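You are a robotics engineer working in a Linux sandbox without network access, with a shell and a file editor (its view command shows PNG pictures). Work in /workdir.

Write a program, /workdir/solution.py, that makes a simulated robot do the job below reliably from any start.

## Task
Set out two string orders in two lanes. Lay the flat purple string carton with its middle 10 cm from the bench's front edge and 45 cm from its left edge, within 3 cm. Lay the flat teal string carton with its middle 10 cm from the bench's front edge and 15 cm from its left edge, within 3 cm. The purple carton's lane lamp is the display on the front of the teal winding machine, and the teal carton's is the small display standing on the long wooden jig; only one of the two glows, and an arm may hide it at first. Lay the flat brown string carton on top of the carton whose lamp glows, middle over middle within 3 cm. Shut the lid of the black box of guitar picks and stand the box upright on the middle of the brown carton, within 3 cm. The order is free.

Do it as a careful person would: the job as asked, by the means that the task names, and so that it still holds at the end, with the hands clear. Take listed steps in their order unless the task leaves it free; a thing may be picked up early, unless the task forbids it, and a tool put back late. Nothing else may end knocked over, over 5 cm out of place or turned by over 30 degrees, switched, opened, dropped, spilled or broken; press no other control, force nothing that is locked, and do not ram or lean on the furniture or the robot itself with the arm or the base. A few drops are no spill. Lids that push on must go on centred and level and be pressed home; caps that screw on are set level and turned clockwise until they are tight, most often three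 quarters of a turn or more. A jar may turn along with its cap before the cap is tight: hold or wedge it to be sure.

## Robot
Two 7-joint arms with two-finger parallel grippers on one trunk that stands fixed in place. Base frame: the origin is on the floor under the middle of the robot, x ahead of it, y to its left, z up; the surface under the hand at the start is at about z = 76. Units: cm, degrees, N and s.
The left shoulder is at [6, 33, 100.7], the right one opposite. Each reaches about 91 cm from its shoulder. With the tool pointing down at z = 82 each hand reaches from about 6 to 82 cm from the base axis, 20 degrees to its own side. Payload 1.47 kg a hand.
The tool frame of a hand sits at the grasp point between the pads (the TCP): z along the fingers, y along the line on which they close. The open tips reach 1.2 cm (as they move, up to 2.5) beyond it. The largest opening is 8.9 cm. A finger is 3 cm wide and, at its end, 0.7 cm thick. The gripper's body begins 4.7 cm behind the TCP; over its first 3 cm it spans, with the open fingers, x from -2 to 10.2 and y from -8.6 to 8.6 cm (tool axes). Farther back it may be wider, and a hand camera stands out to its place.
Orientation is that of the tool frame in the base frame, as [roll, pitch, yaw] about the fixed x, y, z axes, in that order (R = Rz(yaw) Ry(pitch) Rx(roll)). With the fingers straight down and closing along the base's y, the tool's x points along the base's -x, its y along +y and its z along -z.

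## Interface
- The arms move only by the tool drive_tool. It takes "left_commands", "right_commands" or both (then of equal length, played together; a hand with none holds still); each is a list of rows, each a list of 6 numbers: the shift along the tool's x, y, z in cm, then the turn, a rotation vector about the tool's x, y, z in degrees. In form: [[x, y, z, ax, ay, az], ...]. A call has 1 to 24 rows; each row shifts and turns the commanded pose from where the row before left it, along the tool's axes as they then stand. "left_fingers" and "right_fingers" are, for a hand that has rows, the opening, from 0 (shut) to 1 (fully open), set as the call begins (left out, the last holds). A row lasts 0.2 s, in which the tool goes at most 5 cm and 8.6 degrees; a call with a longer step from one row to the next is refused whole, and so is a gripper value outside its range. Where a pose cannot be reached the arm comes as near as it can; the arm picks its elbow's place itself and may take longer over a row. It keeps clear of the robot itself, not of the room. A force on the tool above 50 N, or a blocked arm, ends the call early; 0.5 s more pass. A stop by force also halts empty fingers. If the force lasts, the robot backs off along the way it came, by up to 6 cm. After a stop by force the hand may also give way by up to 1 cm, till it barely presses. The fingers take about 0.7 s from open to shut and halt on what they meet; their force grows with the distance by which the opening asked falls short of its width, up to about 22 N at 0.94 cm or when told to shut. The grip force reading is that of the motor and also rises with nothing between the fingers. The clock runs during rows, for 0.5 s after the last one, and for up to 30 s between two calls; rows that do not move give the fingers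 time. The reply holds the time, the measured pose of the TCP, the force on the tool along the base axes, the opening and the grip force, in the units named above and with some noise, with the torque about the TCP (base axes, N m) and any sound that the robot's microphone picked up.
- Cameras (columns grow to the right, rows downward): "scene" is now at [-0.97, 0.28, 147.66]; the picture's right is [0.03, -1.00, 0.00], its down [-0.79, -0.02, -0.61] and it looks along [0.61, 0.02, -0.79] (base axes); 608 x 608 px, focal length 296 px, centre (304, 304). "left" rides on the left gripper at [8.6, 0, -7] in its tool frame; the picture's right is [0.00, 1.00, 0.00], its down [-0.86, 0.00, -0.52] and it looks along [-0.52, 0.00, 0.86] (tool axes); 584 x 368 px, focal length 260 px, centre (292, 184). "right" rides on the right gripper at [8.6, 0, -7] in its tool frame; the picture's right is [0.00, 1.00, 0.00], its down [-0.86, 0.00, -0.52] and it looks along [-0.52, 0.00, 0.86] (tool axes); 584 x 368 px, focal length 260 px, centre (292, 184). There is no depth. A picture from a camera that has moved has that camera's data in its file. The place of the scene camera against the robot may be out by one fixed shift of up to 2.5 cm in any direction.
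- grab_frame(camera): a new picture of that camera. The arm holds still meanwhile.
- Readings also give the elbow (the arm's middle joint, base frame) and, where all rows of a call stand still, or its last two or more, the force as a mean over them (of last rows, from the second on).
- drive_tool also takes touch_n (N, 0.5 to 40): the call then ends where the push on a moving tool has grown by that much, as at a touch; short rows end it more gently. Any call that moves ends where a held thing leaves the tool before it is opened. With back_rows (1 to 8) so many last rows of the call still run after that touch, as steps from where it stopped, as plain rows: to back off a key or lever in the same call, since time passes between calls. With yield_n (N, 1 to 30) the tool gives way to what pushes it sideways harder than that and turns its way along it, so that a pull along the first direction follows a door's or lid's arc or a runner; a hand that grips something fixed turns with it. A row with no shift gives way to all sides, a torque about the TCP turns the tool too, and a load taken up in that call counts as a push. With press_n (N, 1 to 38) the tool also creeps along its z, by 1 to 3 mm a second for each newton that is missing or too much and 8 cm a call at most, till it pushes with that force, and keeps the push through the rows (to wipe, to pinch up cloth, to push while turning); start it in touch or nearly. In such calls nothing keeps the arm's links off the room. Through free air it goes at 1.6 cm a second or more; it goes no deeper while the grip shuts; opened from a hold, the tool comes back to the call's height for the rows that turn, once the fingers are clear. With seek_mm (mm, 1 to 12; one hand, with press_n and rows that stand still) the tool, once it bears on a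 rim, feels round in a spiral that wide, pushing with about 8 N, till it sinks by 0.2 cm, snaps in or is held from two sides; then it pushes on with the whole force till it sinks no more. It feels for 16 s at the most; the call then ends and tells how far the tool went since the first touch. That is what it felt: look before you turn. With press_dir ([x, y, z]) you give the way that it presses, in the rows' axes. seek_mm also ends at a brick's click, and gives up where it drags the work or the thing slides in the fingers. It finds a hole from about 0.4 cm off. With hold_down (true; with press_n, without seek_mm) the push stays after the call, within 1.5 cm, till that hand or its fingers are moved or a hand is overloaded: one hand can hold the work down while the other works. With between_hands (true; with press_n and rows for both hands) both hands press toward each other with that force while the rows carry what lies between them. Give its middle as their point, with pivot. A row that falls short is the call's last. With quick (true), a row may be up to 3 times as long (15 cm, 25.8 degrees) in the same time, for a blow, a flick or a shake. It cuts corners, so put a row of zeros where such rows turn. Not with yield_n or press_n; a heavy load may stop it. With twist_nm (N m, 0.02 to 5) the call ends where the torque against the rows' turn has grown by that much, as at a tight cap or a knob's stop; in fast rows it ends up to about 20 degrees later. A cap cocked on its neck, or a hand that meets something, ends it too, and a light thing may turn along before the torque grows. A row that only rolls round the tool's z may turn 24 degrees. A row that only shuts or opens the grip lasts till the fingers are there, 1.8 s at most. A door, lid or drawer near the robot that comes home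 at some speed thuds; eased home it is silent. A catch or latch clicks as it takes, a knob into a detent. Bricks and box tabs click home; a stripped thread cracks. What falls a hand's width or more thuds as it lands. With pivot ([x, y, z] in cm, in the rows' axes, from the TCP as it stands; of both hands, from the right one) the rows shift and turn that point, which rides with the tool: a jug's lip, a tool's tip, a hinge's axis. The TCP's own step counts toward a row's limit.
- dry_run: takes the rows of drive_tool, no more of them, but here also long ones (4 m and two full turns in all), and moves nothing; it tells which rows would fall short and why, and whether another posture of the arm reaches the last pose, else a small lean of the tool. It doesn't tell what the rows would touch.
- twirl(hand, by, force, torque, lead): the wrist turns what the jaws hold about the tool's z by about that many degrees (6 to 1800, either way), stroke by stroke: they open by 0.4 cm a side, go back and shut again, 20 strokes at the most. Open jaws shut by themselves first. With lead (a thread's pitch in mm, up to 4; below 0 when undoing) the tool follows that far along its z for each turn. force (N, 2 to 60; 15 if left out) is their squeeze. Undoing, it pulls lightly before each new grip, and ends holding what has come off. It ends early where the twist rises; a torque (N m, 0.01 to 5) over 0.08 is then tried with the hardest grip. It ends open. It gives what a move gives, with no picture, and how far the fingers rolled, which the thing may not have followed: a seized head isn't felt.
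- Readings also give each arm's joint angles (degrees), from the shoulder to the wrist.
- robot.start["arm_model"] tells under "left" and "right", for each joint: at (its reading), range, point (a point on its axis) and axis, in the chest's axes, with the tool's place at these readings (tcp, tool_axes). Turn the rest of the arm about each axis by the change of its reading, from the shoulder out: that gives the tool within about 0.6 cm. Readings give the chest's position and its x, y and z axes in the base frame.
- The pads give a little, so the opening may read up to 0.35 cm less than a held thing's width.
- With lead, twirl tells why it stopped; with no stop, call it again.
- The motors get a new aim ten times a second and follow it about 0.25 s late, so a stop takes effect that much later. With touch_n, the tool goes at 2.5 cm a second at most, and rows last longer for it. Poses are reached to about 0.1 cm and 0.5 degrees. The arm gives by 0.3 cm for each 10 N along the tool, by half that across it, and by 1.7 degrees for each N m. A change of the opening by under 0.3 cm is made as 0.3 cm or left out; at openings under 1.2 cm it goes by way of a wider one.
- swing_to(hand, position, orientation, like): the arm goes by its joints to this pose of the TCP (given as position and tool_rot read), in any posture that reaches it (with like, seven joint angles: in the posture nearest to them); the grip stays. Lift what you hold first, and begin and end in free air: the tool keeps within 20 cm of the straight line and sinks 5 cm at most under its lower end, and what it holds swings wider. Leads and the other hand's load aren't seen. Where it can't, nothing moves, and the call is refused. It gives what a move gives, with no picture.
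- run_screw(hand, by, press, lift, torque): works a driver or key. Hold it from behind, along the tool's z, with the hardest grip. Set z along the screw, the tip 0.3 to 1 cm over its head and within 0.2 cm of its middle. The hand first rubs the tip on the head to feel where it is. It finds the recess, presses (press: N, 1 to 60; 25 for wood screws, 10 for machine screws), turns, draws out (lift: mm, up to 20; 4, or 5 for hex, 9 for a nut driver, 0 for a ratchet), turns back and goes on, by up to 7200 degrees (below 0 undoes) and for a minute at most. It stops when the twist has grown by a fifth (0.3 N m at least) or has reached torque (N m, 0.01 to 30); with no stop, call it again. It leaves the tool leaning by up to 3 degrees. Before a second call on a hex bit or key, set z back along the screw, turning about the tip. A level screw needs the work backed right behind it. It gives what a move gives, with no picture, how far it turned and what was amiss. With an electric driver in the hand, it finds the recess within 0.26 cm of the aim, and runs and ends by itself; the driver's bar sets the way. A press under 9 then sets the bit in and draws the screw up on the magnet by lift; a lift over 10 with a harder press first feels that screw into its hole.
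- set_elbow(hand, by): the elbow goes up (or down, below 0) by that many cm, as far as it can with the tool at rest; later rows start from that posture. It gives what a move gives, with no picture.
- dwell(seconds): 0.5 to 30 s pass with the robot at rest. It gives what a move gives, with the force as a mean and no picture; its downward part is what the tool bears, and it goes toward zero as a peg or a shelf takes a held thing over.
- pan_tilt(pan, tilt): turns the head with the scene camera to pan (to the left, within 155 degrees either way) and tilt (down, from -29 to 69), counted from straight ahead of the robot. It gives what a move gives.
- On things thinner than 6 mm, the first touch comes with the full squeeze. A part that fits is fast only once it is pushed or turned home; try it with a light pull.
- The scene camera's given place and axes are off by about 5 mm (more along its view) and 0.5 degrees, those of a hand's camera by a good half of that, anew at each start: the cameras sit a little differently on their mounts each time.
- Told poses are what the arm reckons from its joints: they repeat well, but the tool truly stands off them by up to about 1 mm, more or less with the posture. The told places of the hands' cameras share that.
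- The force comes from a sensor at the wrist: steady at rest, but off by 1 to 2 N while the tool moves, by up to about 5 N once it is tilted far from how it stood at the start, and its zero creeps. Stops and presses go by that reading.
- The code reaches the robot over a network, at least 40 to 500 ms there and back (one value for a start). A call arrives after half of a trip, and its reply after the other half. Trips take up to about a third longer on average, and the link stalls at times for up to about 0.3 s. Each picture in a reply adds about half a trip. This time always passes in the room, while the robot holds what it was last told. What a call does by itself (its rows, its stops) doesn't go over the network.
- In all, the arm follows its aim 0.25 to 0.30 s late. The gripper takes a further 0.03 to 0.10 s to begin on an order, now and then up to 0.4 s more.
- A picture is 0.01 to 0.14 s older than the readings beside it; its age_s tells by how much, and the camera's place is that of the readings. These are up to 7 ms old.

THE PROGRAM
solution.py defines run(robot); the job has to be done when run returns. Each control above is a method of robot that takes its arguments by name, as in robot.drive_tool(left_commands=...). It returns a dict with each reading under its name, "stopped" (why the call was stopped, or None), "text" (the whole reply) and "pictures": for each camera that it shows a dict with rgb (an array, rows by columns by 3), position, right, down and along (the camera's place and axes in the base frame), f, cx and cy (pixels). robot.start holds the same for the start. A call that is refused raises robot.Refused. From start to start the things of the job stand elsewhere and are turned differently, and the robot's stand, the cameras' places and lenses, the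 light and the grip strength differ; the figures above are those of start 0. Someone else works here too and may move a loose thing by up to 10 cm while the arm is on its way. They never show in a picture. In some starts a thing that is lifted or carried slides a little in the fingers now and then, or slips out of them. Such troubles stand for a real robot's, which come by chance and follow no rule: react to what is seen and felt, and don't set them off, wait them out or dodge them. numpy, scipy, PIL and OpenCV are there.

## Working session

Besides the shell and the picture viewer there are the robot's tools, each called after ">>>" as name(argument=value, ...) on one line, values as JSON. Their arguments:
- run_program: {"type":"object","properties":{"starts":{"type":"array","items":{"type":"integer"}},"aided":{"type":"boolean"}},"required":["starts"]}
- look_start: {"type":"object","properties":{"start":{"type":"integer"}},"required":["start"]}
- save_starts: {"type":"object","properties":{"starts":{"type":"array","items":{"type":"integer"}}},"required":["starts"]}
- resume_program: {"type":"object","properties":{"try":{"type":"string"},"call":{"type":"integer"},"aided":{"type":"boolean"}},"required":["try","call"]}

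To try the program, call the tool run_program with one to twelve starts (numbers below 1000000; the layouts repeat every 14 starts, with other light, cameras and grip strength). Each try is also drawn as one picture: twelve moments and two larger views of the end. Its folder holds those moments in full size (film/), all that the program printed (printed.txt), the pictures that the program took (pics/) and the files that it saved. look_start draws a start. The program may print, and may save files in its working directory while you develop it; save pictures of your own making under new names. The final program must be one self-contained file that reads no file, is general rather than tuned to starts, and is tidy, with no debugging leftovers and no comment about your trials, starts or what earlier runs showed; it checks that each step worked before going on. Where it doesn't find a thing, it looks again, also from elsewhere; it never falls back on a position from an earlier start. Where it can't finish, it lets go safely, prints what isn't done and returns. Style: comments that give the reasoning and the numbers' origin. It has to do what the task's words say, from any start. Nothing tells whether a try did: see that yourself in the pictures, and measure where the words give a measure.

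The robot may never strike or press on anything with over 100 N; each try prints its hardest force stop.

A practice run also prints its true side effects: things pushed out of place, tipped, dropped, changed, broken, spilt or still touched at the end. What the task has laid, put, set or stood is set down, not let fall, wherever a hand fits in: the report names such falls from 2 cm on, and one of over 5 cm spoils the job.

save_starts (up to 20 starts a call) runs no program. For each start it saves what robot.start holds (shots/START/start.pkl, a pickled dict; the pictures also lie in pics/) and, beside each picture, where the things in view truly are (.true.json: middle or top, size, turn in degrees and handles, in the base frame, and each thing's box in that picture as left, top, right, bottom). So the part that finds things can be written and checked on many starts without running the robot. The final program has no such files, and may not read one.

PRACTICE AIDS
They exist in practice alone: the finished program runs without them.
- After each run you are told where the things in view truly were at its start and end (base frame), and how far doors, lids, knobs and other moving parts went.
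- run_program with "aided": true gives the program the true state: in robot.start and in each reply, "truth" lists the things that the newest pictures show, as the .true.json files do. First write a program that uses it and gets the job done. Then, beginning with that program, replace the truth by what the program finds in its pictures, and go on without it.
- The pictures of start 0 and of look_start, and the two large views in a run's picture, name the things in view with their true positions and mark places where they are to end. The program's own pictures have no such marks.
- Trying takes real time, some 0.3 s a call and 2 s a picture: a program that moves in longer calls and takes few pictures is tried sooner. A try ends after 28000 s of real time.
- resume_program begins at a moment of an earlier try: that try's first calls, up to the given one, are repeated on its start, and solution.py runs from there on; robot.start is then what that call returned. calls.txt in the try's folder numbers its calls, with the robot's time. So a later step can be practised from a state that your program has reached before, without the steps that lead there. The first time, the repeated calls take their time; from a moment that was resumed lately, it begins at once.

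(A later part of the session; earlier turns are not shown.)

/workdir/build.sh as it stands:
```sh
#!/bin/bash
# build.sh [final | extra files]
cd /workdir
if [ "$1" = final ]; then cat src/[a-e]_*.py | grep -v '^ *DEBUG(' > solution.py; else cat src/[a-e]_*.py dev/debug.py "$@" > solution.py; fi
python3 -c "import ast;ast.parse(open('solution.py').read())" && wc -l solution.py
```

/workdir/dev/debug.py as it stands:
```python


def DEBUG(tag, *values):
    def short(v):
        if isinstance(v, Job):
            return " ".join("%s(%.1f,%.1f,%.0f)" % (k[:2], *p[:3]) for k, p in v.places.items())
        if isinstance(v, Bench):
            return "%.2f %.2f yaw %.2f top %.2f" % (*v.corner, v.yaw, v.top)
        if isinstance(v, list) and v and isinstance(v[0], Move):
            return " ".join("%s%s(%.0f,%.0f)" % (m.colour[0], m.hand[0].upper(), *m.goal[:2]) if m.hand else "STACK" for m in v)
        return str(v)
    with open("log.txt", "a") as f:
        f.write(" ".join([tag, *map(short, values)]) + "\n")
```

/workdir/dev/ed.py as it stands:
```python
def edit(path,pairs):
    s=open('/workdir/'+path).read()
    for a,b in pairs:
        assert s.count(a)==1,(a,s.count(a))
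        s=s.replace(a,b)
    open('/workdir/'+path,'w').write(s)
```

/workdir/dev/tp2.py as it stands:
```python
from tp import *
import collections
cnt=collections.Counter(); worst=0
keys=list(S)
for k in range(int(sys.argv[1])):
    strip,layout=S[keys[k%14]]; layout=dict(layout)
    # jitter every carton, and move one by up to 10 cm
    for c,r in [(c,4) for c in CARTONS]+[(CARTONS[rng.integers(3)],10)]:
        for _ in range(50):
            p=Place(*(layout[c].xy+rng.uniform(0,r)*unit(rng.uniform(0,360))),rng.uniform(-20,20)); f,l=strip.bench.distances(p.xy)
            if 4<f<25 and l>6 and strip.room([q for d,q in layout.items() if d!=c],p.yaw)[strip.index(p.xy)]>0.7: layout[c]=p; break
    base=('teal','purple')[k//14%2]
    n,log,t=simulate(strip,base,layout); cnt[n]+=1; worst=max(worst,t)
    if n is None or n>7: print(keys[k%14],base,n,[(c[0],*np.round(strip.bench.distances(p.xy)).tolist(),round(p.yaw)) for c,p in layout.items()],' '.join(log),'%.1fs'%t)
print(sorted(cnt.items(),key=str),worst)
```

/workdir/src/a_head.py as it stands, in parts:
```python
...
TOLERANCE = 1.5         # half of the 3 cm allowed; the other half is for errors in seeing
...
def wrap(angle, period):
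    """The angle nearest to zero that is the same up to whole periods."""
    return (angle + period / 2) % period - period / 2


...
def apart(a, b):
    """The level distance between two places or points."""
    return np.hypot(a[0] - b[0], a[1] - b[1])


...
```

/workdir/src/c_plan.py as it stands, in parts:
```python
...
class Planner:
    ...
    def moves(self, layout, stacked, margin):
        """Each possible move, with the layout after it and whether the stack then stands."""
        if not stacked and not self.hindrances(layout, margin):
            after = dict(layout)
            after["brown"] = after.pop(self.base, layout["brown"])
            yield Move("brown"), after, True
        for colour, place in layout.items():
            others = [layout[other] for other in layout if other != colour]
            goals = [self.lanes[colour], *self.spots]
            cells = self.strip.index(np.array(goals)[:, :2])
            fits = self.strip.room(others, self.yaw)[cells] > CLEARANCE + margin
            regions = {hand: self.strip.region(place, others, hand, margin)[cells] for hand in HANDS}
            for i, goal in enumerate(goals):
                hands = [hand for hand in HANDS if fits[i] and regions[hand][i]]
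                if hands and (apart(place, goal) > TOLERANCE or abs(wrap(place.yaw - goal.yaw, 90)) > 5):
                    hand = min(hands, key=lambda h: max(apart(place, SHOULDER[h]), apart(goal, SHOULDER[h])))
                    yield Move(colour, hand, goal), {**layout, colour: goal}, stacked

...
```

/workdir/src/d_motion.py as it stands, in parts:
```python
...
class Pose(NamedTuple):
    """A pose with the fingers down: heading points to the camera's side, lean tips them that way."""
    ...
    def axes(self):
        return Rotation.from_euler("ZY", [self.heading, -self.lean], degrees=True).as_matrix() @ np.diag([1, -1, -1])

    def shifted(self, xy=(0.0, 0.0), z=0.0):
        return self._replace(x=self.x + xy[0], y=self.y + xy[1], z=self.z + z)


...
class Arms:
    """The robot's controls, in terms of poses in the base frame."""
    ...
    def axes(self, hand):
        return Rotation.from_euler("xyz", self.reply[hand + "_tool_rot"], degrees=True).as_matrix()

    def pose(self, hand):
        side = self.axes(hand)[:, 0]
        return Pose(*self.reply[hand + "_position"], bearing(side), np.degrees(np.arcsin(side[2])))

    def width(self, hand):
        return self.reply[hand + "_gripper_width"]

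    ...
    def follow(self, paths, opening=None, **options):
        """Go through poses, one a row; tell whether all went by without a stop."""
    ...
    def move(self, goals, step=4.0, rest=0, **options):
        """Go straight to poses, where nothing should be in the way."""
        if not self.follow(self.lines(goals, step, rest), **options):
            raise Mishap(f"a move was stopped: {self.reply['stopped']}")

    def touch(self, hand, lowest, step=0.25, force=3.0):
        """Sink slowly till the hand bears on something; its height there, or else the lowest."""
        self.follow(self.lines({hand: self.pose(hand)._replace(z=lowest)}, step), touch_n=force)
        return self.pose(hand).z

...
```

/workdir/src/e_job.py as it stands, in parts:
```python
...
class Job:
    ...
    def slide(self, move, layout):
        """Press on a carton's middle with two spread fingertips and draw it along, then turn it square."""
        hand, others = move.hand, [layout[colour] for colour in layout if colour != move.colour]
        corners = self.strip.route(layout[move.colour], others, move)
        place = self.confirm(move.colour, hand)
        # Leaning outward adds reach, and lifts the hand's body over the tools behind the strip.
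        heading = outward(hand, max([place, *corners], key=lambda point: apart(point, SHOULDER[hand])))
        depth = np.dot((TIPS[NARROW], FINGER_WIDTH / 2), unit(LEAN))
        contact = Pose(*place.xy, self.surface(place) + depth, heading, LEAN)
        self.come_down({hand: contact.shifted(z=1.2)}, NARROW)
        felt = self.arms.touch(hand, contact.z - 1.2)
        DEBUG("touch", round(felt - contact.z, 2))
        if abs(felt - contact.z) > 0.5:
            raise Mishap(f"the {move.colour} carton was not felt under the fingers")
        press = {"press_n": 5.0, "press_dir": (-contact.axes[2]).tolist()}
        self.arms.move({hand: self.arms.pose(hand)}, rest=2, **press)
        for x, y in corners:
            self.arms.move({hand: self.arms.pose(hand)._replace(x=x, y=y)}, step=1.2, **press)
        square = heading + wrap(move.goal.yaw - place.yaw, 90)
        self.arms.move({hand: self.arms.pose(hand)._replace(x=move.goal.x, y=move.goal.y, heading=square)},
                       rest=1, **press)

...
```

```bash
cd /workdir && sed -n 84,104p runs/009_start14/calls.txt | tr '\n' ';'; cat > dev/t1.py <<'E'


def run(robot):
    a = Arms(robot); hand = 'left'
    def show(t):
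        r = a.reply; print(t, np.round(a.pose(hand), 2), r['left_tool_rot'], r['left_wrist_force'], r['left_moment'], r['stopped'])
    def see():
        r = robot.grab_frame(camera='left'); print([(x['centre'], x['yaw']) for x in r['truth'] if x['name'] == 'string pack'])
    show('start'); see()
    p = a.pose(hand); press = {"press_n": 5.0, "press_dir": (-p.axes[2]).tolist()}
    a.move({hand: p._replace(heading=p.heading + 12)}, rest=1, **press); show('fast'); see()
    p = a.pose(hand)
    a.follow({hand: np.linspace(p, p._replace(heading=p.heading - 12), 9)}, **press); show('slow'); see()
    p = a.pose(hand); press['press_n'] = 10.0
    a.follow({hand: np.linspace(p, p._replace(heading=p.heading + 12), 9)}, **press); show('slow10'); see()
    p = a.pose(hand)
    a.follow({hand: np.linspace(p, p._replace(heading=p.heading - 12, y=p.y + 3), 9)}, **press); show('moving'); see()
E
./build.sh dev/t1.py
```

```text
84 176.6 s drive_tool;85 178.3 s drive_tool;86 181.1 s drive_tool;87 181.3 s grab_frame;88 181.7 s grab_frame;89 186.0 s drive_tool;90 186.2 s grab_frame;91 188.2 s drive_tool;92 193.8 s drive_tool;93 196.0 s drive_tool;94 197.4 s drive_tool;95 200.3 s drive_tool;96 201.7 s drive_tool;97 203.5 s drive_tool;98 206.3 s drive_tool;99 206.5 s grab_frame;100 206.8 s grab_frame;101 210.6 s drive_tool;102 210.8 s grab_frame;103 213.1 s drive_tool;104 219.3 s drive_tool;1030 solution.py
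```

>>> resume_program(try="runs/009_start14", call=48, aided=true)

```text
start 14: the program ran to its end; ended at 115 s after 9 calls; force stops 0; side effects: string pack is still touched; picture: runs/010_start14/film.png
truly, at the start (base frame, cm): string pack middle [62.0, 24.0, 76.4], turned -90.0 degrees; workbench top [79.6, -12.5, 76.0], turned -90.0 degrees; string pack middle [58.0, 8.7, 76.4], turned -95.0 degrees; string pack middle [49.6, -6.9, 76.4], turned -12.0 degrees; pick box lid middle [50.3, -39.3, 82.9], turned to 100.1 degrees (shut 0.0, open 110.0); pick box middle [55.6, -38.7, 77.3], turned 96.0 degrees; guitar pick middle [53.9, -37.6, 76.5], turned -162.0 degrees; guitar pick middle [57.3, -39.8, 76.5], turned 128.0 degrees; jig tuning key middle [70.8, 6.2, 77.5], turned to 0.0 degrees (shut 0.0, open 360.0); felt dauber middle [72.5, -37.5, 78.0], turned -38.0 degrees; wax tin middle [75.0, -27.0, 77.0], turned -90.0 degrees; sanding stick middle [74.2, -17.2, 76.6], turned -12.0 degrees; string jig middle [75.8, 25.0, 79.3], turned -90.0 degrees; sanding block middle [75.5, -8.0, 77.4], turned -127.0 degrees; polishing pad middle [76.5, -48.5, 77.3]
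truly, at the end (base frame, cm): string pack middle [48.8, 26.0, 76.4], turned -91.0 degrees; workbench top [79.6, -12.5, 76.0], turned -90.0 degrees; string pack middle [62.3, 8.4, 76.4], turned -95.0 degrees; string pack middle [49.6, -6.9, 76.4], turned -12.0 degrees; pick box lid middle [55.7, -38.7, 79.1], turned to -0.0 degrees (shut 0.0, open 110.0); pick box middle [55.6, -38.7, 77.3], turned 96.0 degrees; string jig middle [75.8, 25.0, 79.3], turned -90.0 degrees; control plate middle [88.5, 37.0, 76.1], turned -85.0 degrees; pickup bobbin middle [85.5, 6.0, 76.8], turned -68.0 degrees; sanding block middle [75.5, -8.0, 77.4], turned -127.0 degrees
truly, parts that move: pick box lid turns from 0 (shut) to 110 (open) degrees: 100.1 at the start, -0 to 100.1 on the way, -0 at the end; jig tuning key turns from 0 (shut) to 360 (open) degrees: 0 at the start, 0 to 0 on the way, 0 at the end; polisher switch turns from -11 (shut) to 11 (open) degrees: -11 at the start, -11 to -11 on the way, -11 at the end; reset button slides from 0 (shut) to 3 (open) mm: -0 at the start, -0 to -0 on the way, -0 at the end; speed dial turns from 0 (shut) to 120 (open) degrees: 0 at the start, 0 to 0 on the way, 0 at the end; winder switch turns from -11 (shut) to 11 (open) degrees: -11 at the start, -11 to -11 on the way, -11 at the end
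start [49.61 23.2  79.37 -9.2  15.7 ] [-180.0, -15.7, -9.2] [1.5, -0.3, 4.1] [0.0, -0.04, 0.0] None
[([49.3, 23.4, 76.4], -90.0), ([62.3, 8.4, 76.4], -95.0), ([49.6, -6.9, 76.4], -12.0)]
fast [49.52 23.15 79.37  2.8  15.4 ] [179.9, -15.4, 2.8] [-0.1, 0.4, 7.6] [0.04, 0.02, -0.1] None
[([49.0, 23.3, 76.4], -85.0), ([62.3, 8.4, 76.4], -95.0), ([49.6, -6.9, 76.4], -12.0)]
slow [49.49 23.14 79.38 -8.8  15.6 ] [-180.0, -15.6, -8.8] [0.8, -0.8, 3.8] [-0.03, -0.04, 0.02] None
[([48.9, 23.3, 76.4], -86.0), ([62.3, 8.4, 76.4], -95.0), ([49.6, -6.9, 76.4], -12.0)]
slow10 [49.63 23.12 79.35  2.6  15.7 ] [-179.8, -15.7, 2.6] [1.6, 1.6, 10.3] [0.01, 0.0, -0.21] None
[([48.9, 23.3, 76.4], -85.0), ([62.3, 8.4, 76.4], -95.0), ([49.6, -6.9, 76.4], -12.0)]
moving [49.62 25.96 79.36 -8.9  15.6 ] [179.6, -15.6, -8.9] [0.3, -2.7, 8.8] [-0.23, 0.04, 0.1] None
[([48.8, 26.0, 76.4], -91.0), ([62.3, 8.4, 76.4], -95.0), ([49.6, -6.9, 76.4], -12.0)]
```

```bash
cd /workdir && cat > dev/t1.py <<'E'


def run(robot):
    a = Arms(robot); hand = 'left'
    def see():
        r = robot.grab_frame(camera='left')
        return min([(x['centre'], x['yaw']) for x in r['truth'] if x['name'] == 'string pack'], key=lambda c: apart(c[0], a.pose(hand)))
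    c, yaw = see()
    for lean, opening in ((15, 0.75), (15, 0.85), (0, 0.6), (0, 0.75), (8, 0.75)):
        a.move({hand: a.pose(hand).shifted(z=2)})
        a.move({hand: Pose(c[0], c[1], 81, -10, lean)}, opening=opening, rest=4)
        z = a.touch(hand, 77.5)
        press = {"press_n": 5.0, "press_dir": (-a.pose(hand).axes[2]).tolist()}
        a.move({hand: a.pose(hand)}, rest=2, **press)
        out = []
        for turn, dy, n in ((14, 0, 3), (-14, 0, 8), (14, 6, 6), (-14, -6, 6)):
            p = a.pose(hand)
            a.follow({hand: np.linspace(p, p._replace(heading=p.heading + turn, y=p.y + dy), n)}, **press)
            c1, y1 = see(); out.append((y1 - yaw, round(c1[0] - c[0], 1), round(c1[1] - c[1], 1))); c, yaw = c1, y1
        print(lean, opening, round(z - 76.8, 2), out)
    a.move({hand: a.pose(hand).shifted(z=5)})
E
./build.sh dev/t1.py
```

```text
1034 solution.py
```

>>> resume_program(try="runs/009_start14", call=48, aided=true)

```text
start 14: the program ran to its end; ended at 188 s after 62 calls; force stops 0; side effects: none; picture: runs/011_start14/film.png
truly, at the start (base frame, cm): string pack middle [62.0, 24.0, 76.4], turned -90.0 degrees; workbench top [79.6, -12.5, 76.0], turned -90.0 degrees; string pack middle [58.0, 8.7, 76.4], turned -95.0 degrees; string pack middle [49.6, -6.9, 76.4], turned -12.0 degrees; pick box lid middle [50.3, -39.3, 82.9], turned to 100.1 degrees (shut 0.0, open 110.0); pick box middle [55.6, -38.7, 77.3], turned 96.0 degrees; guitar pick middle [53.9, -37.6, 76.5], turned -162.0 degrees; guitar pick middle [57.3, -39.8, 76.5], turned 128.0 degrees; jig tuning key middle [70.8, 6.2, 77.5], turned to 0.0 degrees (shut 0.0, open 360.0); felt dauber middle [72.5, -37.5, 78.0], turned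 -38.0 degrees; wax tin middle [75.0, -27.0, 77.0], turned -90.0 degrees; sanding stick middle [74.2, -17.2, 76.6], turned -12.0 degrees; string jig middle [75.8, 25.0, 79.3], turned -90.0 degrees; sanding block middle [75.5, -8.0, 77.4], turned -127.0 degrees; polishing pad middle [76.5, -48.5, 77.3]
truly, at the end (base frame, cm): string pack middle [49.3, 25.2, 76.4], turned -81.0 degrees; workbench top [79.6, -12.5, 76.0], turned -90.0 degrees; string pack middle [62.3, 8.4, 76.4], turned -95.0 degrees; string pack middle [49.6, -6.9, 76.4], turned -12.0 degrees; pick box lid middle [55.7, -38.7, 79.1], turned to -0.0 degrees (shut 0.0, open 110.0); pick box middle [55.6, -38.7, 77.3], turned 96.0 degrees; string jig middle [75.8, 25.0, 79.3], turned -90.0 degrees; pickup bobbin middle [85.5, 6.0, 76.8], turned -68.0 degrees; control plate middle [88.5, 37.0, 76.1], turned -85.0 degrees; sanding block middle [75.5, -8.0, 77.4], turned -127.0 degrees
truly, parts that move: pick box lid turns from 0 (shut) to 110 (open) degrees: 100.1 at the start, -0 to 100.1 on the way, -0 at the end; jig tuning key turns from 0 (shut) to 360 (open) degrees: 0 at the start, 0 to 0 on the way, 0 at the end
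15 0.75 2.31 [(1.0, -0.1, 0.1), (-1.0, 0.0, 0.0), (14.0, 0.0, 5.7), (-13.0, 0.0, -5.5)]
15 0.85 2.06 [(5.0, 0.0, -0.1), (0.0, 0.0, 0.0), (13.0, 0.0, 5.8), (-11.0, 0.1, -4.8)]
0 0.6 2.27 [(0.0, 0.0, -0.1), (-1.0, 0.0, 0.0), (14.0, 0.1, 5.9), (-13.0, -0.1, -5.6)]
0 0.75 1.99 [(1.0, 0.1, 0.0), (0.0, 0.0, 0.0), (13.0, 0.0, 5.9), (-13.0, 0.0, -5.6)]
8 0.75 2.19 [(0.0, 0.0, -0.1), (0.0, -0.1, 0.0), (14.0, 0.1, 5.8), (-13.0, -0.1, -5.6)]
```

```bash
cd /workdir/dev && ls ../runs/009_start14/film ../runs/009_start14/pics | head -30 | tr '\n' ' '; python3 - <<'E'
from ed import edit
edit('src/c_plan.py',[
("                if hands and (apart(place, goal) > TOLERANCE or abs(wrap(place.yaw - goal.yaw, 90)) > 5):\n",
"                # A carton needs 5 cm of way to be turned square; in its lane it need not be.\n                if hands and apart(place, goal) > (TOLERANCE if goal is goals[0] else 5):\n"),
])
edit('src/e_job.py',[
("""        for x, y in corners:
            self.arms.move({hand: self.arms.pose(hand)._replace(x=x, y=y)}, step=1.2, **press)
""","""        for x, y in corners[:-1]:
            self.arms.move({hand: self.arms.pose(hand)._replace(x=x, y=y)}, step=1.2, **press)
        # The carton follows a turn only while it slides; on the spot the fingertips would slip.
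"""),
("                       rest=1, **press)","                       step=1.2, rest=2, **press)"),
("and draw it along, then turn it square.","and draw it along, turning it square."),
])
E
python3 tp2.py 140; ../build.sh
```

```text
../runs/009_start14/film: 00_0s.png 01_11s.png 02_28s.png 03_56s.png 04_74s.png 05_92s.png 06_109s.png 07_135s.png 08_162s.png 09_206s.png 10_246s.png 11_275s.png  ../runs/009_start14/pics: 000_left.json 000_left.png 000_right.json 000_right.png 000_scene.json 000_scene.png 005_scene.json 005_scene.png 007_scene.json 007_scene.png 009_left.json 009_left.png 018_left.json 018_left.png 019_right.json [(3, 6), (4, 37), (5, 81), (6, 16)] 1.259094476699829
1015 solution.py
```

>>> run_program(starts=[15,16,17,18,19,20,23])

```text
start 15: the program ran to its end; ended at 289 s after 136 calls; force stops 0; side effects: none; picture: runs/012_start15/film.png
truly, at the start (base frame, cm): string pack middle [59.1, 19.6, 76.4], turned -85.0 degrees; workbench top [84.6, -12.5, 76.0], turned -90.0 degrees; string pack middle [67.0, 7.0, 76.4], turned -90.0 degrees; string pack middle [65.2, -11.8, 76.4], turned 84.0 degrees; pick box lid middle [65.4, -30.7, 82.9], turned to 100.1 degrees (shut 0.0, open 110.0); pick box middle [63.7, -35.8, 77.3], turned -19.0 degrees; jig tuning key middle [75.8, 6.2, 77.5], turned to 0.0 degrees (shut 0.0, open 360.0)
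truly, at the end (base frame, cm): string pack middle [56.5, 34.6, 76.4], turned -89.0 degrees; workbench top [84.6, -12.5, 76.0], turned -90.0 degrees; string pack middle [56.3, 34.8, 77.2], turned -91.0 degrees; string pack middle [56.6, 5.2, 76.4], turned 89.0 degrees; pick box lid middle [56.7, 34.8, 80.7], turned to -0.0 degrees (shut 0.0, open 110.0); pick box middle [56.8, 34.8, 78.9], turned -91.0 degrees
truly, parts that move: pick box lid turns from 0 (shut) to 110 (open) degrees: 100.1 at the start, -0 to 100.1 on the way, -0 at the end; jig tuning key turns from 0 (shut) to 360 (open) degrees: 0 at the start, 0 to 0 on the way, 0 at the end; speed dial turns from 0 (shut) to 120 (open) degrees: 0 at the start, 0 to 0 on the way, 0 at the end; winder faceplate turns from 0 (shut) to 360 (open) degrees: 0 at the start, 0 to 0 on the way, 0 at the end
The job is done.

start 16: the program ran to its end; ended at 261 s after 126 calls; force stops 0; side effects: none; picture: runs/012_start16/film.png
truly, at the start (base frame, cm): string pack middle [62.0, 19.0, 76.4], turned -90.0 degrees; workbench top [79.6, -17.5, 76.0], turned -90.0 degrees; string pack middle [53.5, -3.0, 76.4], turned -3.0 degrees; string pack middle [62.0, -15.0, 76.4], turned -90.0 degrees; pick box lid middle [45.7, -35.7, 82.9], turned to 100.1 degrees (shut 0.0, open 110.0); pick box middle [51.1, -36.0, 77.3], turned 87.0 degrees; guitar pick middle [49.6, -34.7, 76.5], turned -171.0 degrees; guitar pick middle [52.7, -37.4, 76.5], turned 119.0 degrees; jig tuning key middle [70.8, 1.2, 77.5], turned to 0.0 degrees (shut 0.0, open 360.0); string jig middle [75.8, 20.0, 79.3], turned -90.0 degrees; wax tin middle [75.0, -32.0, 77.0], turned -90.0 degrees; felt dauber middle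 [72.5, -42.5, 78.0], turned -38.0 degrees; sanding stick middle [74.2, -22.2, 76.6], turned -12.0 degrees; sanding block middle [75.5, -13.0, 77.4], turned -127.0 degrees
truly, at the end (base frame, cm): string pack middle [50.6, 30.6, 76.4], turned -86.0 degrees; workbench top [79.6, -17.5, 76.0], turned -90.0 degrees; string pack middle [50.7, 30.4, 77.2], turned 0.0 degrees; string pack middle [51.2, 0.7, 76.4], turned -90.0 degrees; pick box lid middle [50.7, 30.5, 80.7], turned to -0.0 degrees (shut 0.0, open 110.0); pick box middle [50.6, 30.5, 78.9], turned 90.0 degrees
truly, parts that move: pick box lid turns from 0 (shut) to 110 (open) degrees: 100.1 at the start, -0 to 100.1 on the way, -0 at the end; jig tuning key turns from 0 (shut) to 360 (open) degrees: 0 at the start, 0 to 0 on the way, 0 at the end; polisher switch turns from -11 (shut) to 11 (open) degrees: -11 at the start, -11 to -11 on the way, -11 at the end; speed dial turns from 0 (shut) to 120 (open) degrees: 0 at the start, 0 to 0 on the way, 0 at the end; polishing wheel turns from 0 (shut) to 360 (open) degrees: 0 at the start, 0 to 0 on the way, 0 at the end; winder faceplate turns from 0 (shut) to 360 (open) degrees: 0 at the start, 0 to 0 on the way, 0 at the end
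The job is done.

start 17: the program ran to its end; ended at 435 s after 177 calls; force stops 0; side effects: none; picture: runs/012_start17/film.png
truly, at the start (base frame, cm): string pack middle [68.2, 21.7, 76.4], turned -5.0 degrees; workbench top [84.6, -12.5, 76.0], turned -90.0 degrees; string pack middle [67.0, 7.0, 76.4], turned -90.0 degrees; string pack middle [70.2, -8.3, 76.4], turned -1.0 degrees; pick box lid middle [49.6, -35.6, 82.9], turned to 100.1 degrees (shut 0.0, open 110.0); pick box middle [51.8, -40.5, 77.3], turned 24.0 degrees; guitar pick middle [52.3, -38.6, 76.5], turned 126.0 degrees; guitar pick middle [51.3, -42.5, 76.5], turned 56.0 degrees; felt dauber middle [77.5, -37.5, 78.0], turned -38.0 degrees
truly, at the end (base frame, cm): string pack middle [56.3, 35.3, 76.4], turned -2.0 degrees; workbench top [84.6, -12.5, 76.0], turned -90.0 degrees; string pack middle [56.1, 36.6, 77.2], turned -91.0 degrees; string pack middle [56.2, 5.2, 76.4], turned 0.0 degrees; pick box lid middle [55.7, 36.8, 80.7], turned to -0.0 degrees (shut 0.0, open 110.0); pick box middle [55.7, 36.8, 78.9], turned 91.0 degrees
truly, parts that move: pick box lid turns from 0 (shut) to 110 (open) degrees: 100.1 at the start, -0 to 100.1 on the way, -0 at the end; jig tuning key turns from 0 (shut) to 360 (open) degrees: 0 at the start, 0 to 0 on the way, 0 at the end; polisher switch turns from -11 (shut) to 11 (open) degrees: -11 at the start, -11 to -11 on the way, -11 at the end; speed dial turns from 0 (shut) to 120 (open) degrees: 0 at the start, 0 to 0 on the way, 0 at the end; winder faceplate turns from 0 (shut) to 360 (open) degrees: 0 at the start, 0 to 0 on the way, 0 at the end; polishing wheel turns from 0 (shut) to 360 (open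) degrees: 0 at the start, 0 to 0 on the way, 0 at the end; press ram slides from 0 (shut) to 27 (open) mm: 0 at the start, 0 to 0 on the way, 0 at the end
Looking again: the box lies a little off where it was seen
The job is done.

start 18: the program ran to its end; ended at 227 s after 117 calls; force stops 0; side effects: none; picture: runs/012_start18/film.png
truly, at the start (base frame, cm): string pack middle [57.0, 24.0, 76.4], turned -90.0 degrees; workbench top [74.6, -12.5, 76.0], turned -90.0 degrees; string pack middle [55.9, 8.0, 76.4], turned 89.0 degrees; string pack middle [57.0, -10.0, 76.4], turned -90.0 degrees; pick box lid middle [49.8, -44.2, 82.9], turned to 100.1 degrees (shut 0.0, open 110.0); pick box middle [45.4, -41.1, 77.3], turned -126.0 degrees; jig tuning key middle [65.8, 6.2, 77.5], turned to 0.0 degrees (shut 0.0, open 360.0); string jig middle [70.8, 25.0, 79.3], turned -90.0 degrees; guitar pick middle [44.8, -39.1, 76.5], turned -94.0 degrees; sanding block middle [70.5, -8.0, 77.4], turned -127.0 degrees; guitar pick middle [45.9, -43.0, 76.5], turned -24.0 degrees; pickup bobbin middle [80.5, 6.0, 76.8], turned -68.0 degrees; sanding stick middle [69.2, -17.2, 76.6], turned -12.0 degrees; pickup bobbin middle [81.7, -4.0, 76.8], turned -126.0 degrees; reset button middle [87.1, 11.0, 78.8], slid to -0.0 (shut 0.0, open 0.3); speed dial middle [86.7, 2.2, 79.3], turned to 0.0 degrees (shut 0.0, open 120.0)
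truly, at the end (base frame, cm): string pack middle [46.4, 34.3, 76.4], turned -90.0 degrees; workbench top [74.6, -12.5, 76.0], turned -90.0 degrees; string pack middle [46.3, 34.5, 77.2], turned 90.0 degrees; string pack middle [46.6, 4.9, 76.4], turned -90.0 degrees; pick box lid middle [46.2, 34.4, 80.7], turned to -0.0 degrees (shut 0.0, open 110.0); pick box middle [46.3, 34.4, 78.9], turned -90.0 degrees
truly, parts that move: pick box lid turns from 0 (shut) to 110 (open) degrees: 100.1 at the start, -0 to 100.1 on the way, -0 at the end; jig tuning key turns from 0 (shut) to 360 (open) degrees: 0 at the start, 0 to 0 on the way, 0 at the end; reset button slides from 0 (shut) to 3 (open) mm: -0 at the start, -0 to -0 on the way, -0 at the end; speed dial turns from 0 (shut) to 120 (open) degrees: 0 at the start, 0 to 0 on the way, 0 at the end; polisher switch turns from -11 (shut) to 11 (open) degrees: -11 at the start, -11 to -11 on the way, -11 at the end; polishing wheel turns from 0 (shut) to 360 (open) degrees: 0 at the start, 0 to 0 on the way, 0 at the end
The job is done.

start 19: the program ran to its end; ended at 311 s after 157 calls; force stops 0; side effects: none; picture: runs/012_start19/film.png
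truly, at the start (base frame, cm): string pack middle [56.9, 24.4, 76.4], turned -95.0 degrees; workbench top [79.6, -7.5, 76.0], turned -90.0 degrees; string pack middle [62.0, 12.0, 76.4], turned -90.0 degrees; string pack middle [45.7, -8.4, 76.4], turned 87.0 degrees; pick box lid middle [56.4, -49.3, 82.9], turned to 100.1 degrees (shut 0.0, open 110.0); pick box middle [57.4, -44.0, 77.3], turned 170.0 degrees; guitar pick middle [55.9, -45.3, 76.5], turned -88.0 degrees; guitar pick middle [58.9, -42.6, 76.5], turned -158.0 degrees; jig tuning key middle [70.8, 11.2, 77.5], turned to 0.0 degrees (shut 0.0, open 360.0); felt dauber middle [72.5, -32.5, 78.0], turned -38.0 degrees; wax tin middle [75.0, -22.0, 77.0], turned -90.0 degrees; sanding block middle [75.5, -3.0, 77.4], turned -127.0 degrees; polishing pad middle [76.5, -43.5, 77.3]; jack test block middle [72.5, -54.5, 77.1], turned -118.0 degrees; sanding stick middle [74.2, -12.2, 76.6], turned -12.0 degrees
truly, at the end (base frame, cm): string pack middle [51.2, 39.5, 76.4], turned -89.0 degrees; workbench top [79.6, -7.5, 76.0], turned -90.0 degrees; string pack middle [51.2, 40.2, 77.2], turned -90.0 degrees; string pack middle [51.3, 10.3, 76.4], turned 90.0 degrees; pick box lid middle [51.1, 40.4, 80.7], turned to -0.0 degrees (shut 0.0, open 110.0); pick box middle [51.1, 40.4, 78.9], turned -90.0 degrees
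truly, parts that move: pick box lid turns from 0 (shut) to 110 (open) degrees: 100.1 at the start, -0 to 100.1 on the way, -0 at the end; jig tuning key turns from 0 (shut) to 360 (open) degrees: 0 at the start, 0 to 0 on the way, 0 at the end; tester switch turns from -11 (shut) to 11 (open) degrees: -11 at the start, -11 to -11 on the way, -11 at the end; speed dial turns from 0 (shut) to 120 (open) degrees: 0 at the start, 0 to 0 on the way, 0 at the end; winder faceplate turns from 0 (shut) to 360 (open) degrees: 0 at the start, 0 to 0 on the way, 0 at the end
The job is done.

start 20: the program ran to its end; ended at 600 s after 262 calls; force stops 0; side effects: none; picture: runs/012_start20/film.png
truly, at the start (base frame, cm): string pack middle [63.1, 29.8, 76.4], turned -88.0 degrees; workbench top [79.6, -7.5, 76.0], turned -90.0 degrees; string pack middle [60.0, 11.9, 76.4], turned 87.0 degrees; string pack middle [60.8, -1.7, 76.4], turned 2.0 degrees; pick box lid middle [59.8, -24.9, 82.9], turned to 100.1 degrees (shut 0.0, open 110.0); pick box middle [55.3, -22.1, 77.3], turned -122.0 degrees; guitar pick middle [55.9, -24.0, 76.5], turned -20.0 degrees; guitar pick middle [54.6, -20.2, 76.5], turned -90.0 degrees; felt dauber middle [72.5, -32.5, 78.0], turned -38.0 degrees; wax tin middle [75.0, -22.0, 77.0], turned -90.0 degrees; polishing pad middle [76.5, -43.5, 77.3]; sanding stick middle [74.2, -12.2, 76.6], turned -12.0 degrees; jack nut middle [72.5, -54.5, 78.0], turned -118.0 degrees; guitar pickup middle [84.5, -36.5, 76.9], turned -121.0 degrees; jack test block middle [72.5, -54.5, 77.1], turned -118.0 degrees; fretboard sample middle [83.0, -13.0, 77.0], turned -90.0 degrees
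truly, at the end (base frame, cm): string pack middle [51.0, 39.9, 76.4], turned -166.0 degrees; workbench top [79.6, -7.5, 76.0], turned -90.0 degrees; string pack middle [51.3, 40.5, 77.2], turned 0.0 degrees; string pack middle [50.0, 10.8, 76.4], turned 4.0 degrees; pick box lid middle [51.7, 40.3, 80.7], turned to -0.0 degrees (shut 0.0, open 110.0); pick box middle [51.7, 40.3, 78.9], turned -90.0 degrees
truly, parts that move: pick box lid turns from 0 (shut) to 110 (open) degrees: 100.1 at the start, -0 to 100.1 on the way, -0 at the end; jig tuning key turns from 0 (shut) to 360 (open) degrees: 0 at the start, 0 to 0 on the way, 0 at the end; speed dial turns from 0 (shut) to 120 (open) degrees: 0 at the start, 0 to 0 on the way, 0 at the end; polishing wheel turns from 0 (shut) to 360 (open) degrees: 0 at the start, 0 to 0 on the way, 0 at the end; winder faceplate turns from 0 (shut) to 360 (open) degrees: 0 at the start, 0 to 0 on the way, 0 at the end
The job is done.

start 23: the program ran to its end; ended at 288 s after 138 calls; force stops 0; side effects: none; picture: runs/012_start23/film.png
truly, at the start (base frame, cm): string pack middle [67.0, 29.0, 76.4], turned -90.0 degrees; workbench top [84.6, -7.5, 76.0], turned -90.0 degrees; string pack middle [66.9, 13.8, 76.4], turned 177.0 degrees; string pack middle [62.9, -5.9, 76.4], turned -97.0 degrees; pick box lid middle [57.8, -17.3, 82.9], turned to 100.1 degrees (shut 0.0, open 110.0); pick box middle [52.7, -19.0, 77.3], turned -72.0 degrees; guitar pick middle [50.7, -18.3, 76.5], turned -40.0 degrees; guitar pick middle [54.5, -19.7, 76.5], turned 30.0 degrees
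truly, at the end (base frame, cm): string pack middle [56.0, 39.5, 76.4], turned -90.0 degrees; workbench top [84.6, -7.5, 76.0], turned -90.0 degrees; string pack middle [55.7, 39.7, 77.2], turned -180.0 degrees; string pack middle [55.7, 9.8, 76.4], turned -90.0 degrees; pick box lid middle [55.7, 39.4, 80.7], turned to -0.0 degrees (shut 0.0, open 110.0); pick box middle [55.7, 39.4, 78.9], turned -89.0 degrees
truly, parts that move: pick box lid turns from 0 (shut) to 110 (open) degrees: 100.1 at the start, -0 to 100.1 on the way, -0 at the end; jig tuning key turns from 0 (shut) to 360 (open) degrees: 0 at the start, 0 to 0 on the way, 0 at the end; polisher switch turns from -11 (shut) to 11 (open) degrees: -11 at the start, -11 to -11 on the way, -11 at the end; speed dial turns from 0 (shut) to 120 (open) degrees: 0 at the start, 0 to 0 on the way, 0 at the end; polishing wheel turns from 0 (shut) to 360 (open) degrees: 0 at the start, 0 to 0 on the way, 0 at the end; winder faceplate turns from 0 (shut) to 360 (open) degrees: 0 at the start, 0 to 0 on the way, 0 at the end
The job is done.
```

```bash
cd /workdir; for s in 17 19 20; do echo == $s; grep -v -e '^span 13.[34]' -e '^grip 6.9' -e '^touch -\?0.0' runs/012_start$s/log.txt; done
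```

```text
== 17
bench 45.74 50.36 yaw 0.23 top 76.02 teal
survey te(67.7,22.1,-5) br(66.7,7.7,1) pu(69.9,-8.9,-1) bo(50.3,-40.1,25)
survey te(67.7,22.1,-5) br(66.6,7.7,0) pu(69.9,-8.9,-0) bo(51.6,-40.9,116)
plan bL(54,2) tL(54,20) STACK bL(56,35) pR(56,5)
survey te(67.7,22.1,-5) br(54.1,2.8,0) pu(69.9,-8.9,-0) bo(51.7,-40.9,117)
plan tL(54,20) STACK bL(56,35) pR(56,5)
survey te(53.9,20.4,1) br(54.0,2.8,0) pu(69.9,-9.0,-0) bo(51.6,-41.0,117)
plan STACK bL(56,35) pR(56,5)
survey te(53.8,20.9,-1) br(53.8,20.9,-1) pu(69.9,-8.9,-1) bo(51.6,-41.0,117)
plan bL(56,35) pR(56,5)
survey te(55.7,34.6,1) br(55.7,34.6,1) pu(70.0,-8.9,-0) bo(51.7,-40.9,116)
plan pR(56,5)
touch -0.11
survey te(55.7,34.7,1) br(55.7,34.7,1) pu(55.7,6.3,0) bo(51.6,-40.9,117)
plan []
survey te(55.7,34.6,0) br(55.7,34.6,0) pu(55.7,6.3,0) bo(52.8,-13.3,0)
plan []
survey te(56.0,42.8,2) br(56.0,43.6,2) pu(56.4,32.5,1) bo(55.3,34.8,-2)
plan pL(56,5) bL(56,36)
survey te(55.9,43.0,1) br(55.9,44.2,1) pu(56.5,32.3,0) bo(69.6,19.0,-4)
plan pL(56,5) bL(56,37)
survey te(55.9,42.8,2) br(55.9,44.2,2) pu(55.9,5.8,-0) bo(69.5,19.0,179)
plan bL(56,37)
survey te(55.7,35.7,-1) br(55.7,36.7,-1) pu(56.0,5.8,0) bo(69.6,19.1,-3)
plan []
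survey te(55.8,35.8,-1) br(55.6,36.7,-1) pu(56.0,5.8,0) bo(55.7,36.8,2)
== 19
bench 41.07 55.71 yaw 0.43 top 76.03 teal
survey te(56.2,24.0,-5) br(62.1,12.8,0) pu(46.0,-7.3,-3) bo(56.7,-44.1,259)
survey te(57.0,25.0,-5) br(62.1,12.8,-0) pu(45.0,-8.5,-3) bo(56.8,-43.5,82)
plan tL(49,26) bL(62,5) STACK bL(51,41) pL(51,11)
survey te(49.5,26.1,1) br(61.4,11.9,0) pu(45.2,-8.3,-3) bo(56.9,-43.4,84)
plan bL(62,5) STACK bL(51,41) pL(51,11)
survey te(49.5,26.1,1) br(61.7,4.6,-0) pu(45.2,-8.3,-3) bo(56.9,-43.4,85)
plan STACK bL(51,41) pL(51,11)
survey te(49.5,26.8,0) br(49.5,26.8,0) pu(45.2,-8.3,-3) bo(56.9,-43.4,85)
plan bL(51,41) pL(51,11)
survey te(51.4,40.7,-0) br(51.4,40.7,-0) pu(45.2,-8.3,-3) bo(56.9,-43.4,85)
plan pL(51,11)
touch -0.37
survey te(51.3,40.7,0) br(51.3,40.7,0) pu(54.1,5.1,-10) bo(56.9,-43.4,85)
plan pL(51,11)
survey te(51.3,40.6,0) br(51.3,40.6,0) pu(51.5,11.4,0) bo(56.9,-43.4,85)
plan []
grip 7.0
grip 7.0
survey te(51.3,40.6,0) br(51.3,40.6,0) pu(51.5,11.1,1) bo(48.6,-17.1,1)
plan []
grip 7.0
grip 7.0
survey te(51.2,40.6,0) br(51.2,40.6,0) pu(51.5,11.2,0) bo(51.1,40.9,1)
== 20
bench 41.44 55.22 yaw -0.40 top 75.99 teal
survey te(63.2,29.6,2) br(60.0,11.8,-3) pu(60.4,-1.4,1) bo(55.1,-21.7,328)
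survey te(63.2,29.6,1) br(60.0,11.8,-3) pu(60.4,-1.4,1) bo(54.8,-21.4,148)
plan pL(49,40) tL(62,-5) STACK pL(51,10) bL(51,40)
survey te(63.2,29.5,2) br(60.1,11.8,-3) pu(49.2,40.4,-0) bo(54.8,-21.4,147)
plan tL(62,-5) STACK pL(51,10) bL(51,40)
survey te(61.4,-4.5,-2) br(60.0,11.8,-4) pu(49.2,40.3,-0) bo(54.8,-21.4,148)
plan STACK pL(51,10) bL(51,40)
survey te(61.1,-4.5,-4) br(61.1,-4.5,-4) pu(49.2,40.4,-0) bo(54.8,-21.4,147)
plan pL(51,10) bL(51,40)
survey te(61.1,-4.5,-4) br(61.1,-4.5,-4) pu(51.2,10.2,-0) bo(54.8,-21.4,148)
plan bL(51,40)
survey te(50.4,36.0,44) br(50.4,36.0,44) pu(50.0,10.7,3) bo(54.8,-21.4,147)
plan bL(51,40)
survey te(51.3,40.1,10) br(51.3,40.1,10) pu(50.0,10.7,4) bo(54.8,-21.5,148)
plan []
grip 7.0
grip 7.0
survey te(51.3,40.1,10) br(51.3,40.1,10) pu(50.0,10.7,3) bo(55.2,-10.6,-0)
plan []
grip 7.0
grip 7.0
survey te(51.6,39.2,-1) br(51.3,48.8,-1) pu(50.0,10.8,3) bo(51.9,40.1,-1)
plan bL(62,10) STACK bL(51,40)
grip 7.08
grip 7.0
survey te(52.2,39.2,-0) br(51.3,48.3,-0) pu(50.0,10.7,3) bo(47.6,-17.2,-0)
plan bL(62,10) STACK bL(51,40)
survey te(62.6,3.4,1) br(62.2,11.2,1) pu(50.0,10.7,3) bo(47.6,-17.2,0)
plan STACK bL(51,40)
survey te(62.4,3.5,0) br(62.4,1.6,0) pu(50.0,10.8,3) bo(47.6,-17.2,-0)
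plan bL(51,40)
survey te(52.0,42.5,0) br(51.4,40.5,0) pu(50.0,10.7,4) bo(47.6,-17.2,-0)
plan bL(62,10) STACK bL(51,40)
survey te(61.3,12.2,-1) br(62.2,10.2,-1) pu(50.0,10.7,4) bo(47.6,-17.2,180)
plan STACK bL(51,40)
survey te(61.5,10.5,-2) br(62.7,12.0,-2) pu(50.0,10.7,3) bo(47.6,-17.2,-0)
plan bL(51,40)
survey te(51.6,39.1,0) br(51.6,40.2,0) pu(50.1,10.7,4) bo(47.6,-17.1,-0)
plan []
grip 7.0
grip 7.0
survey te(51.6,39.1,0) br(51.6,40.2,0) pu(50.1,10.7,3) bo(51.9,40.1,181)
```

```bash
cd /workdir && awk '{printf "%s:%s%s ", $1,$2,substr($4,1,1)}' runs/012_start17/calls.txt | cut -d' ' -f96-128; awk '{printf "%s:%s%s ", $1,$2,substr($4,1,1)}' runs/012_start20/calls.txt | cut -d' ' -f118-152;  awk '{printf "%s:%s%s ", $1,$2,substr($4,1,1)}' runs/012_start19/calls.txt | cut -d' ' -f88-118
```

```text
96:232.8g 97:233.6g 98:237.9d 99:238.3g 100:242.1d 101:248.5d 102:250.5d 103:251.9d 104:255.9d 105:258.4d 106:260.4d 107:262.3d 108:265.5d 109:266.0g 110:266.7g 111:271.6d 112:272.1g 113:276.1d 114:276.6g 115:279.9d 116:286.3d 117:288.7d 118:290.1d 119:295.9d 120:297.4d 121:299.8d 122:301.6d 123:304.8d 124:305.3g 125:306.1g 126:310.5d 127:310.9g 128:313.5d
118:268.4d 119:274.7d 120:276.4d 121:277.6d 122:279.6d 123:281.8d 124:283.6d 125:285.6d 126:288.1d 127:288.4g 128:288.8g 129:293.3d 130:293.5g 131:297.4d 132:297.6g 133:300.6d 134:306.9d 135:308.7d 136:309.9d 137:315.5d 138:316.7d 139:318.4d 140:320.4d 141:322.0d 142:325.0d 143:325.2g 144:325.6g 145:328.5d 146:328.7g 147:329.1g 148:334.6d 149:334.8g 150:337.2d 151:343.2d 152:345.0d
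88:167.5d 89:172.6d 90:174.6d 91:175.9d 92:179.5d 93:181.2d 94:184.2d 95:184.3g 96:184.6g 97:187.3d 98:187.4g 99:187.7g 100:192.2d 101:192.3g 102:194.2d 103:199.7d 104:202.0d 105:203.3d 106:207.7d 107:209.4d 108:212.4d 109:212.6g 110:212.8g 111:215.6d 112:215.8g 113:216.0g 114:220.4d 115:220.6g 116:222.4d 117:227.8d 118:230.0d
```

```bash
cd /workdir && cat > dev/t1.py <<'E'


def run(robot):
    a = Arms(robot); hand = 'left'; pics = []
    def see(t):
        r = robot.grab_frame(camera='left'); pics.append(r['pictures']['left']['rgb'])
        print(t, np.round(a.pose(hand), 1), a.width(hand), a.reply['left_gripper_force'], a.reply['stopped'], [(x['name'][:3], x['centre'], x.get('tilt')) for x in r['truth'] if x['name'] in ('string pack', 'pick box')])
    see('start')
    p = a.pose(hand)
    for k in range(1, 7):
        a.move({hand: Pose(p.x + (55.7 - p.x) * k / 6, p.y + (34.6 - p.y) * k / 6, 80.6 if k < 5 else 81.4, 0)}, step=2)
        see(k)
    cv2.imwrite('m.png', cv2.resize(np.vstack([np.hstack(pics[:3]), np.hstack(pics[3:6])]), None, fx=.6, fy=.6)[..., ::-1])
E
./build.sh dev/t1.py
```

```text
1028 solution.py
```

>>> resume_program(try="runs/012_start17", call=118, aided=true)

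```text
start 17: the program ran to its end; ended at 306 s after 13 calls; force stops 0; side effects: pick box is still touched; picture: runs/013_start17/film.png
truly, at the start (base frame, cm): string pack middle [68.2, 21.7, 76.4], turned -5.0 degrees; workbench top [84.6, -12.5, 76.0], turned -90.0 degrees; string pack middle [67.0, 7.0, 76.4], turned -90.0 degrees; string pack middle [70.2, -8.3, 76.4], turned -1.0 degrees; pick box lid middle [49.6, -35.6, 82.9], turned to 100.1 degrees (shut 0.0, open 110.0); pick box middle [51.8, -40.5, 77.3], turned 24.0 degrees; guitar pick middle [52.3, -38.6, 76.5], turned 126.0 degrees; guitar pick middle [51.3, -42.5, 76.5], turned 56.0 degrees; felt dauber middle [77.5, -37.5, 78.0], turned -38.0 degrees
truly, at the end (base frame, cm): string pack middle [56.7, 42.0, 76.4], turned -1.0 degrees; workbench top [84.6, -12.5, 76.0], turned -90.0 degrees; string pack middle [56.5, 43.5, 77.2], turned -90.0 degrees; string pack middle [57.1, 31.4, 76.4], turned -1.0 degrees; pick box lid middle [55.5, 34.7, 80.5], turned to -0.0 degrees (shut 0.0, open 110.0); pick box middle [55.5, 34.6, 78.8], turned 90.0 degrees; string jig middle [80.8, 25.0, 79.3], turned -90.0 degrees; control plate middle [93.5, 37.0, 76.1], turned -85.0 degrees
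truly, parts that move: pick box lid turns from 0 (shut) to 110 (open) degrees: 100.1 at the start, -0 to 100.1 on the way, -0 at the end; jig tuning key turns from 0 (shut) to 360 (open) degrees: 0 at the start, 0 to 0 on the way, 0 at the end; polisher switch turns from -11 (shut) to 11 (open) degrees: -11 at the start, -11 to -11 on the way, -11 at the end; speed dial turns from 0 (shut) to 120 (open) degrees: 0 at the start, 0 to 0 on the way, 0 at the end; winder switch turns from -11 (shut) to 11 (open) degrees: -11 at the start, -11 to -11 on the way, -11 at the end
start [ 52.9 -12.2  79.8   0.7  -0.4] 6.99 27.4 None [('str', [56.2, 34.1, 76.4], 0), ('str', [56.0, 34.6, 77.2], 0), ('str', [56.0, 5.7, 76.4], 0), ('pic', [52.7, -12.2, 78.2], 0)]
1 [53.4 -4.4 80.6  0.1  0. ] 6.99 28.3 None [('str', [56.2, 34.1, 76.4], 0), ('str', [56.0, 34.6, 77.2], 0), ('str', [56.0, 5.7, 76.4], 0), ('pic', [53.2, -4.4, 77.9], 2)]
2 [53.8  3.4 80.6  0.2  0. ] 6.99 28.0 None [('str', [56.2, 34.1, 76.4], 0), ('str', [56.0, 34.6, 77.2], 0), ('str', [56.2, 12.2, 76.4], 0), ('pic', [53.6, 3.4, 78.0], 2)]
3 [54.4 11.2 80.6  0.2  0.1] 6.99 27.5 None [('str', [56.2, 34.1, 76.4], 0), ('str', [56.0, 34.6, 77.2], 0), ('str', [56.6, 20.0, 76.4], 0), ('pic', [54.1, 11.2, 78.0], 2)]
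4 [54.8 19.  80.6  0.   0.1] 6.99 28.3 None [('str', [56.5, 38.3, 76.4], 0), ('str', [56.3, 38.7, 77.2], 0), ('str', [57.0, 27.8, 76.4], 0), ('pic', [54.6, 19.0, 78.0], 2)]
5 [55.3 26.8 81.4 -0.2  0. ] 6.99 27.7 None [('str', [56.7, 42.0, 76.4], 0), ('str', [56.5, 42.4, 77.2], 0), ('str', [57.1, 31.4, 76.4], 0), ('pic', [55.1, 26.8, 78.8], 2)]
6 [55.8 34.7 81.4 -0.1  0.1] 6.99 28.2 None [('str', [56.7, 42.0, 76.4], 0), ('str', [56.5, 43.5, 77.2], 0), ('str', [57.1, 31.4, 76.4], 0), ('pic', [55.5, 34.6, 78.8], 2)]
```

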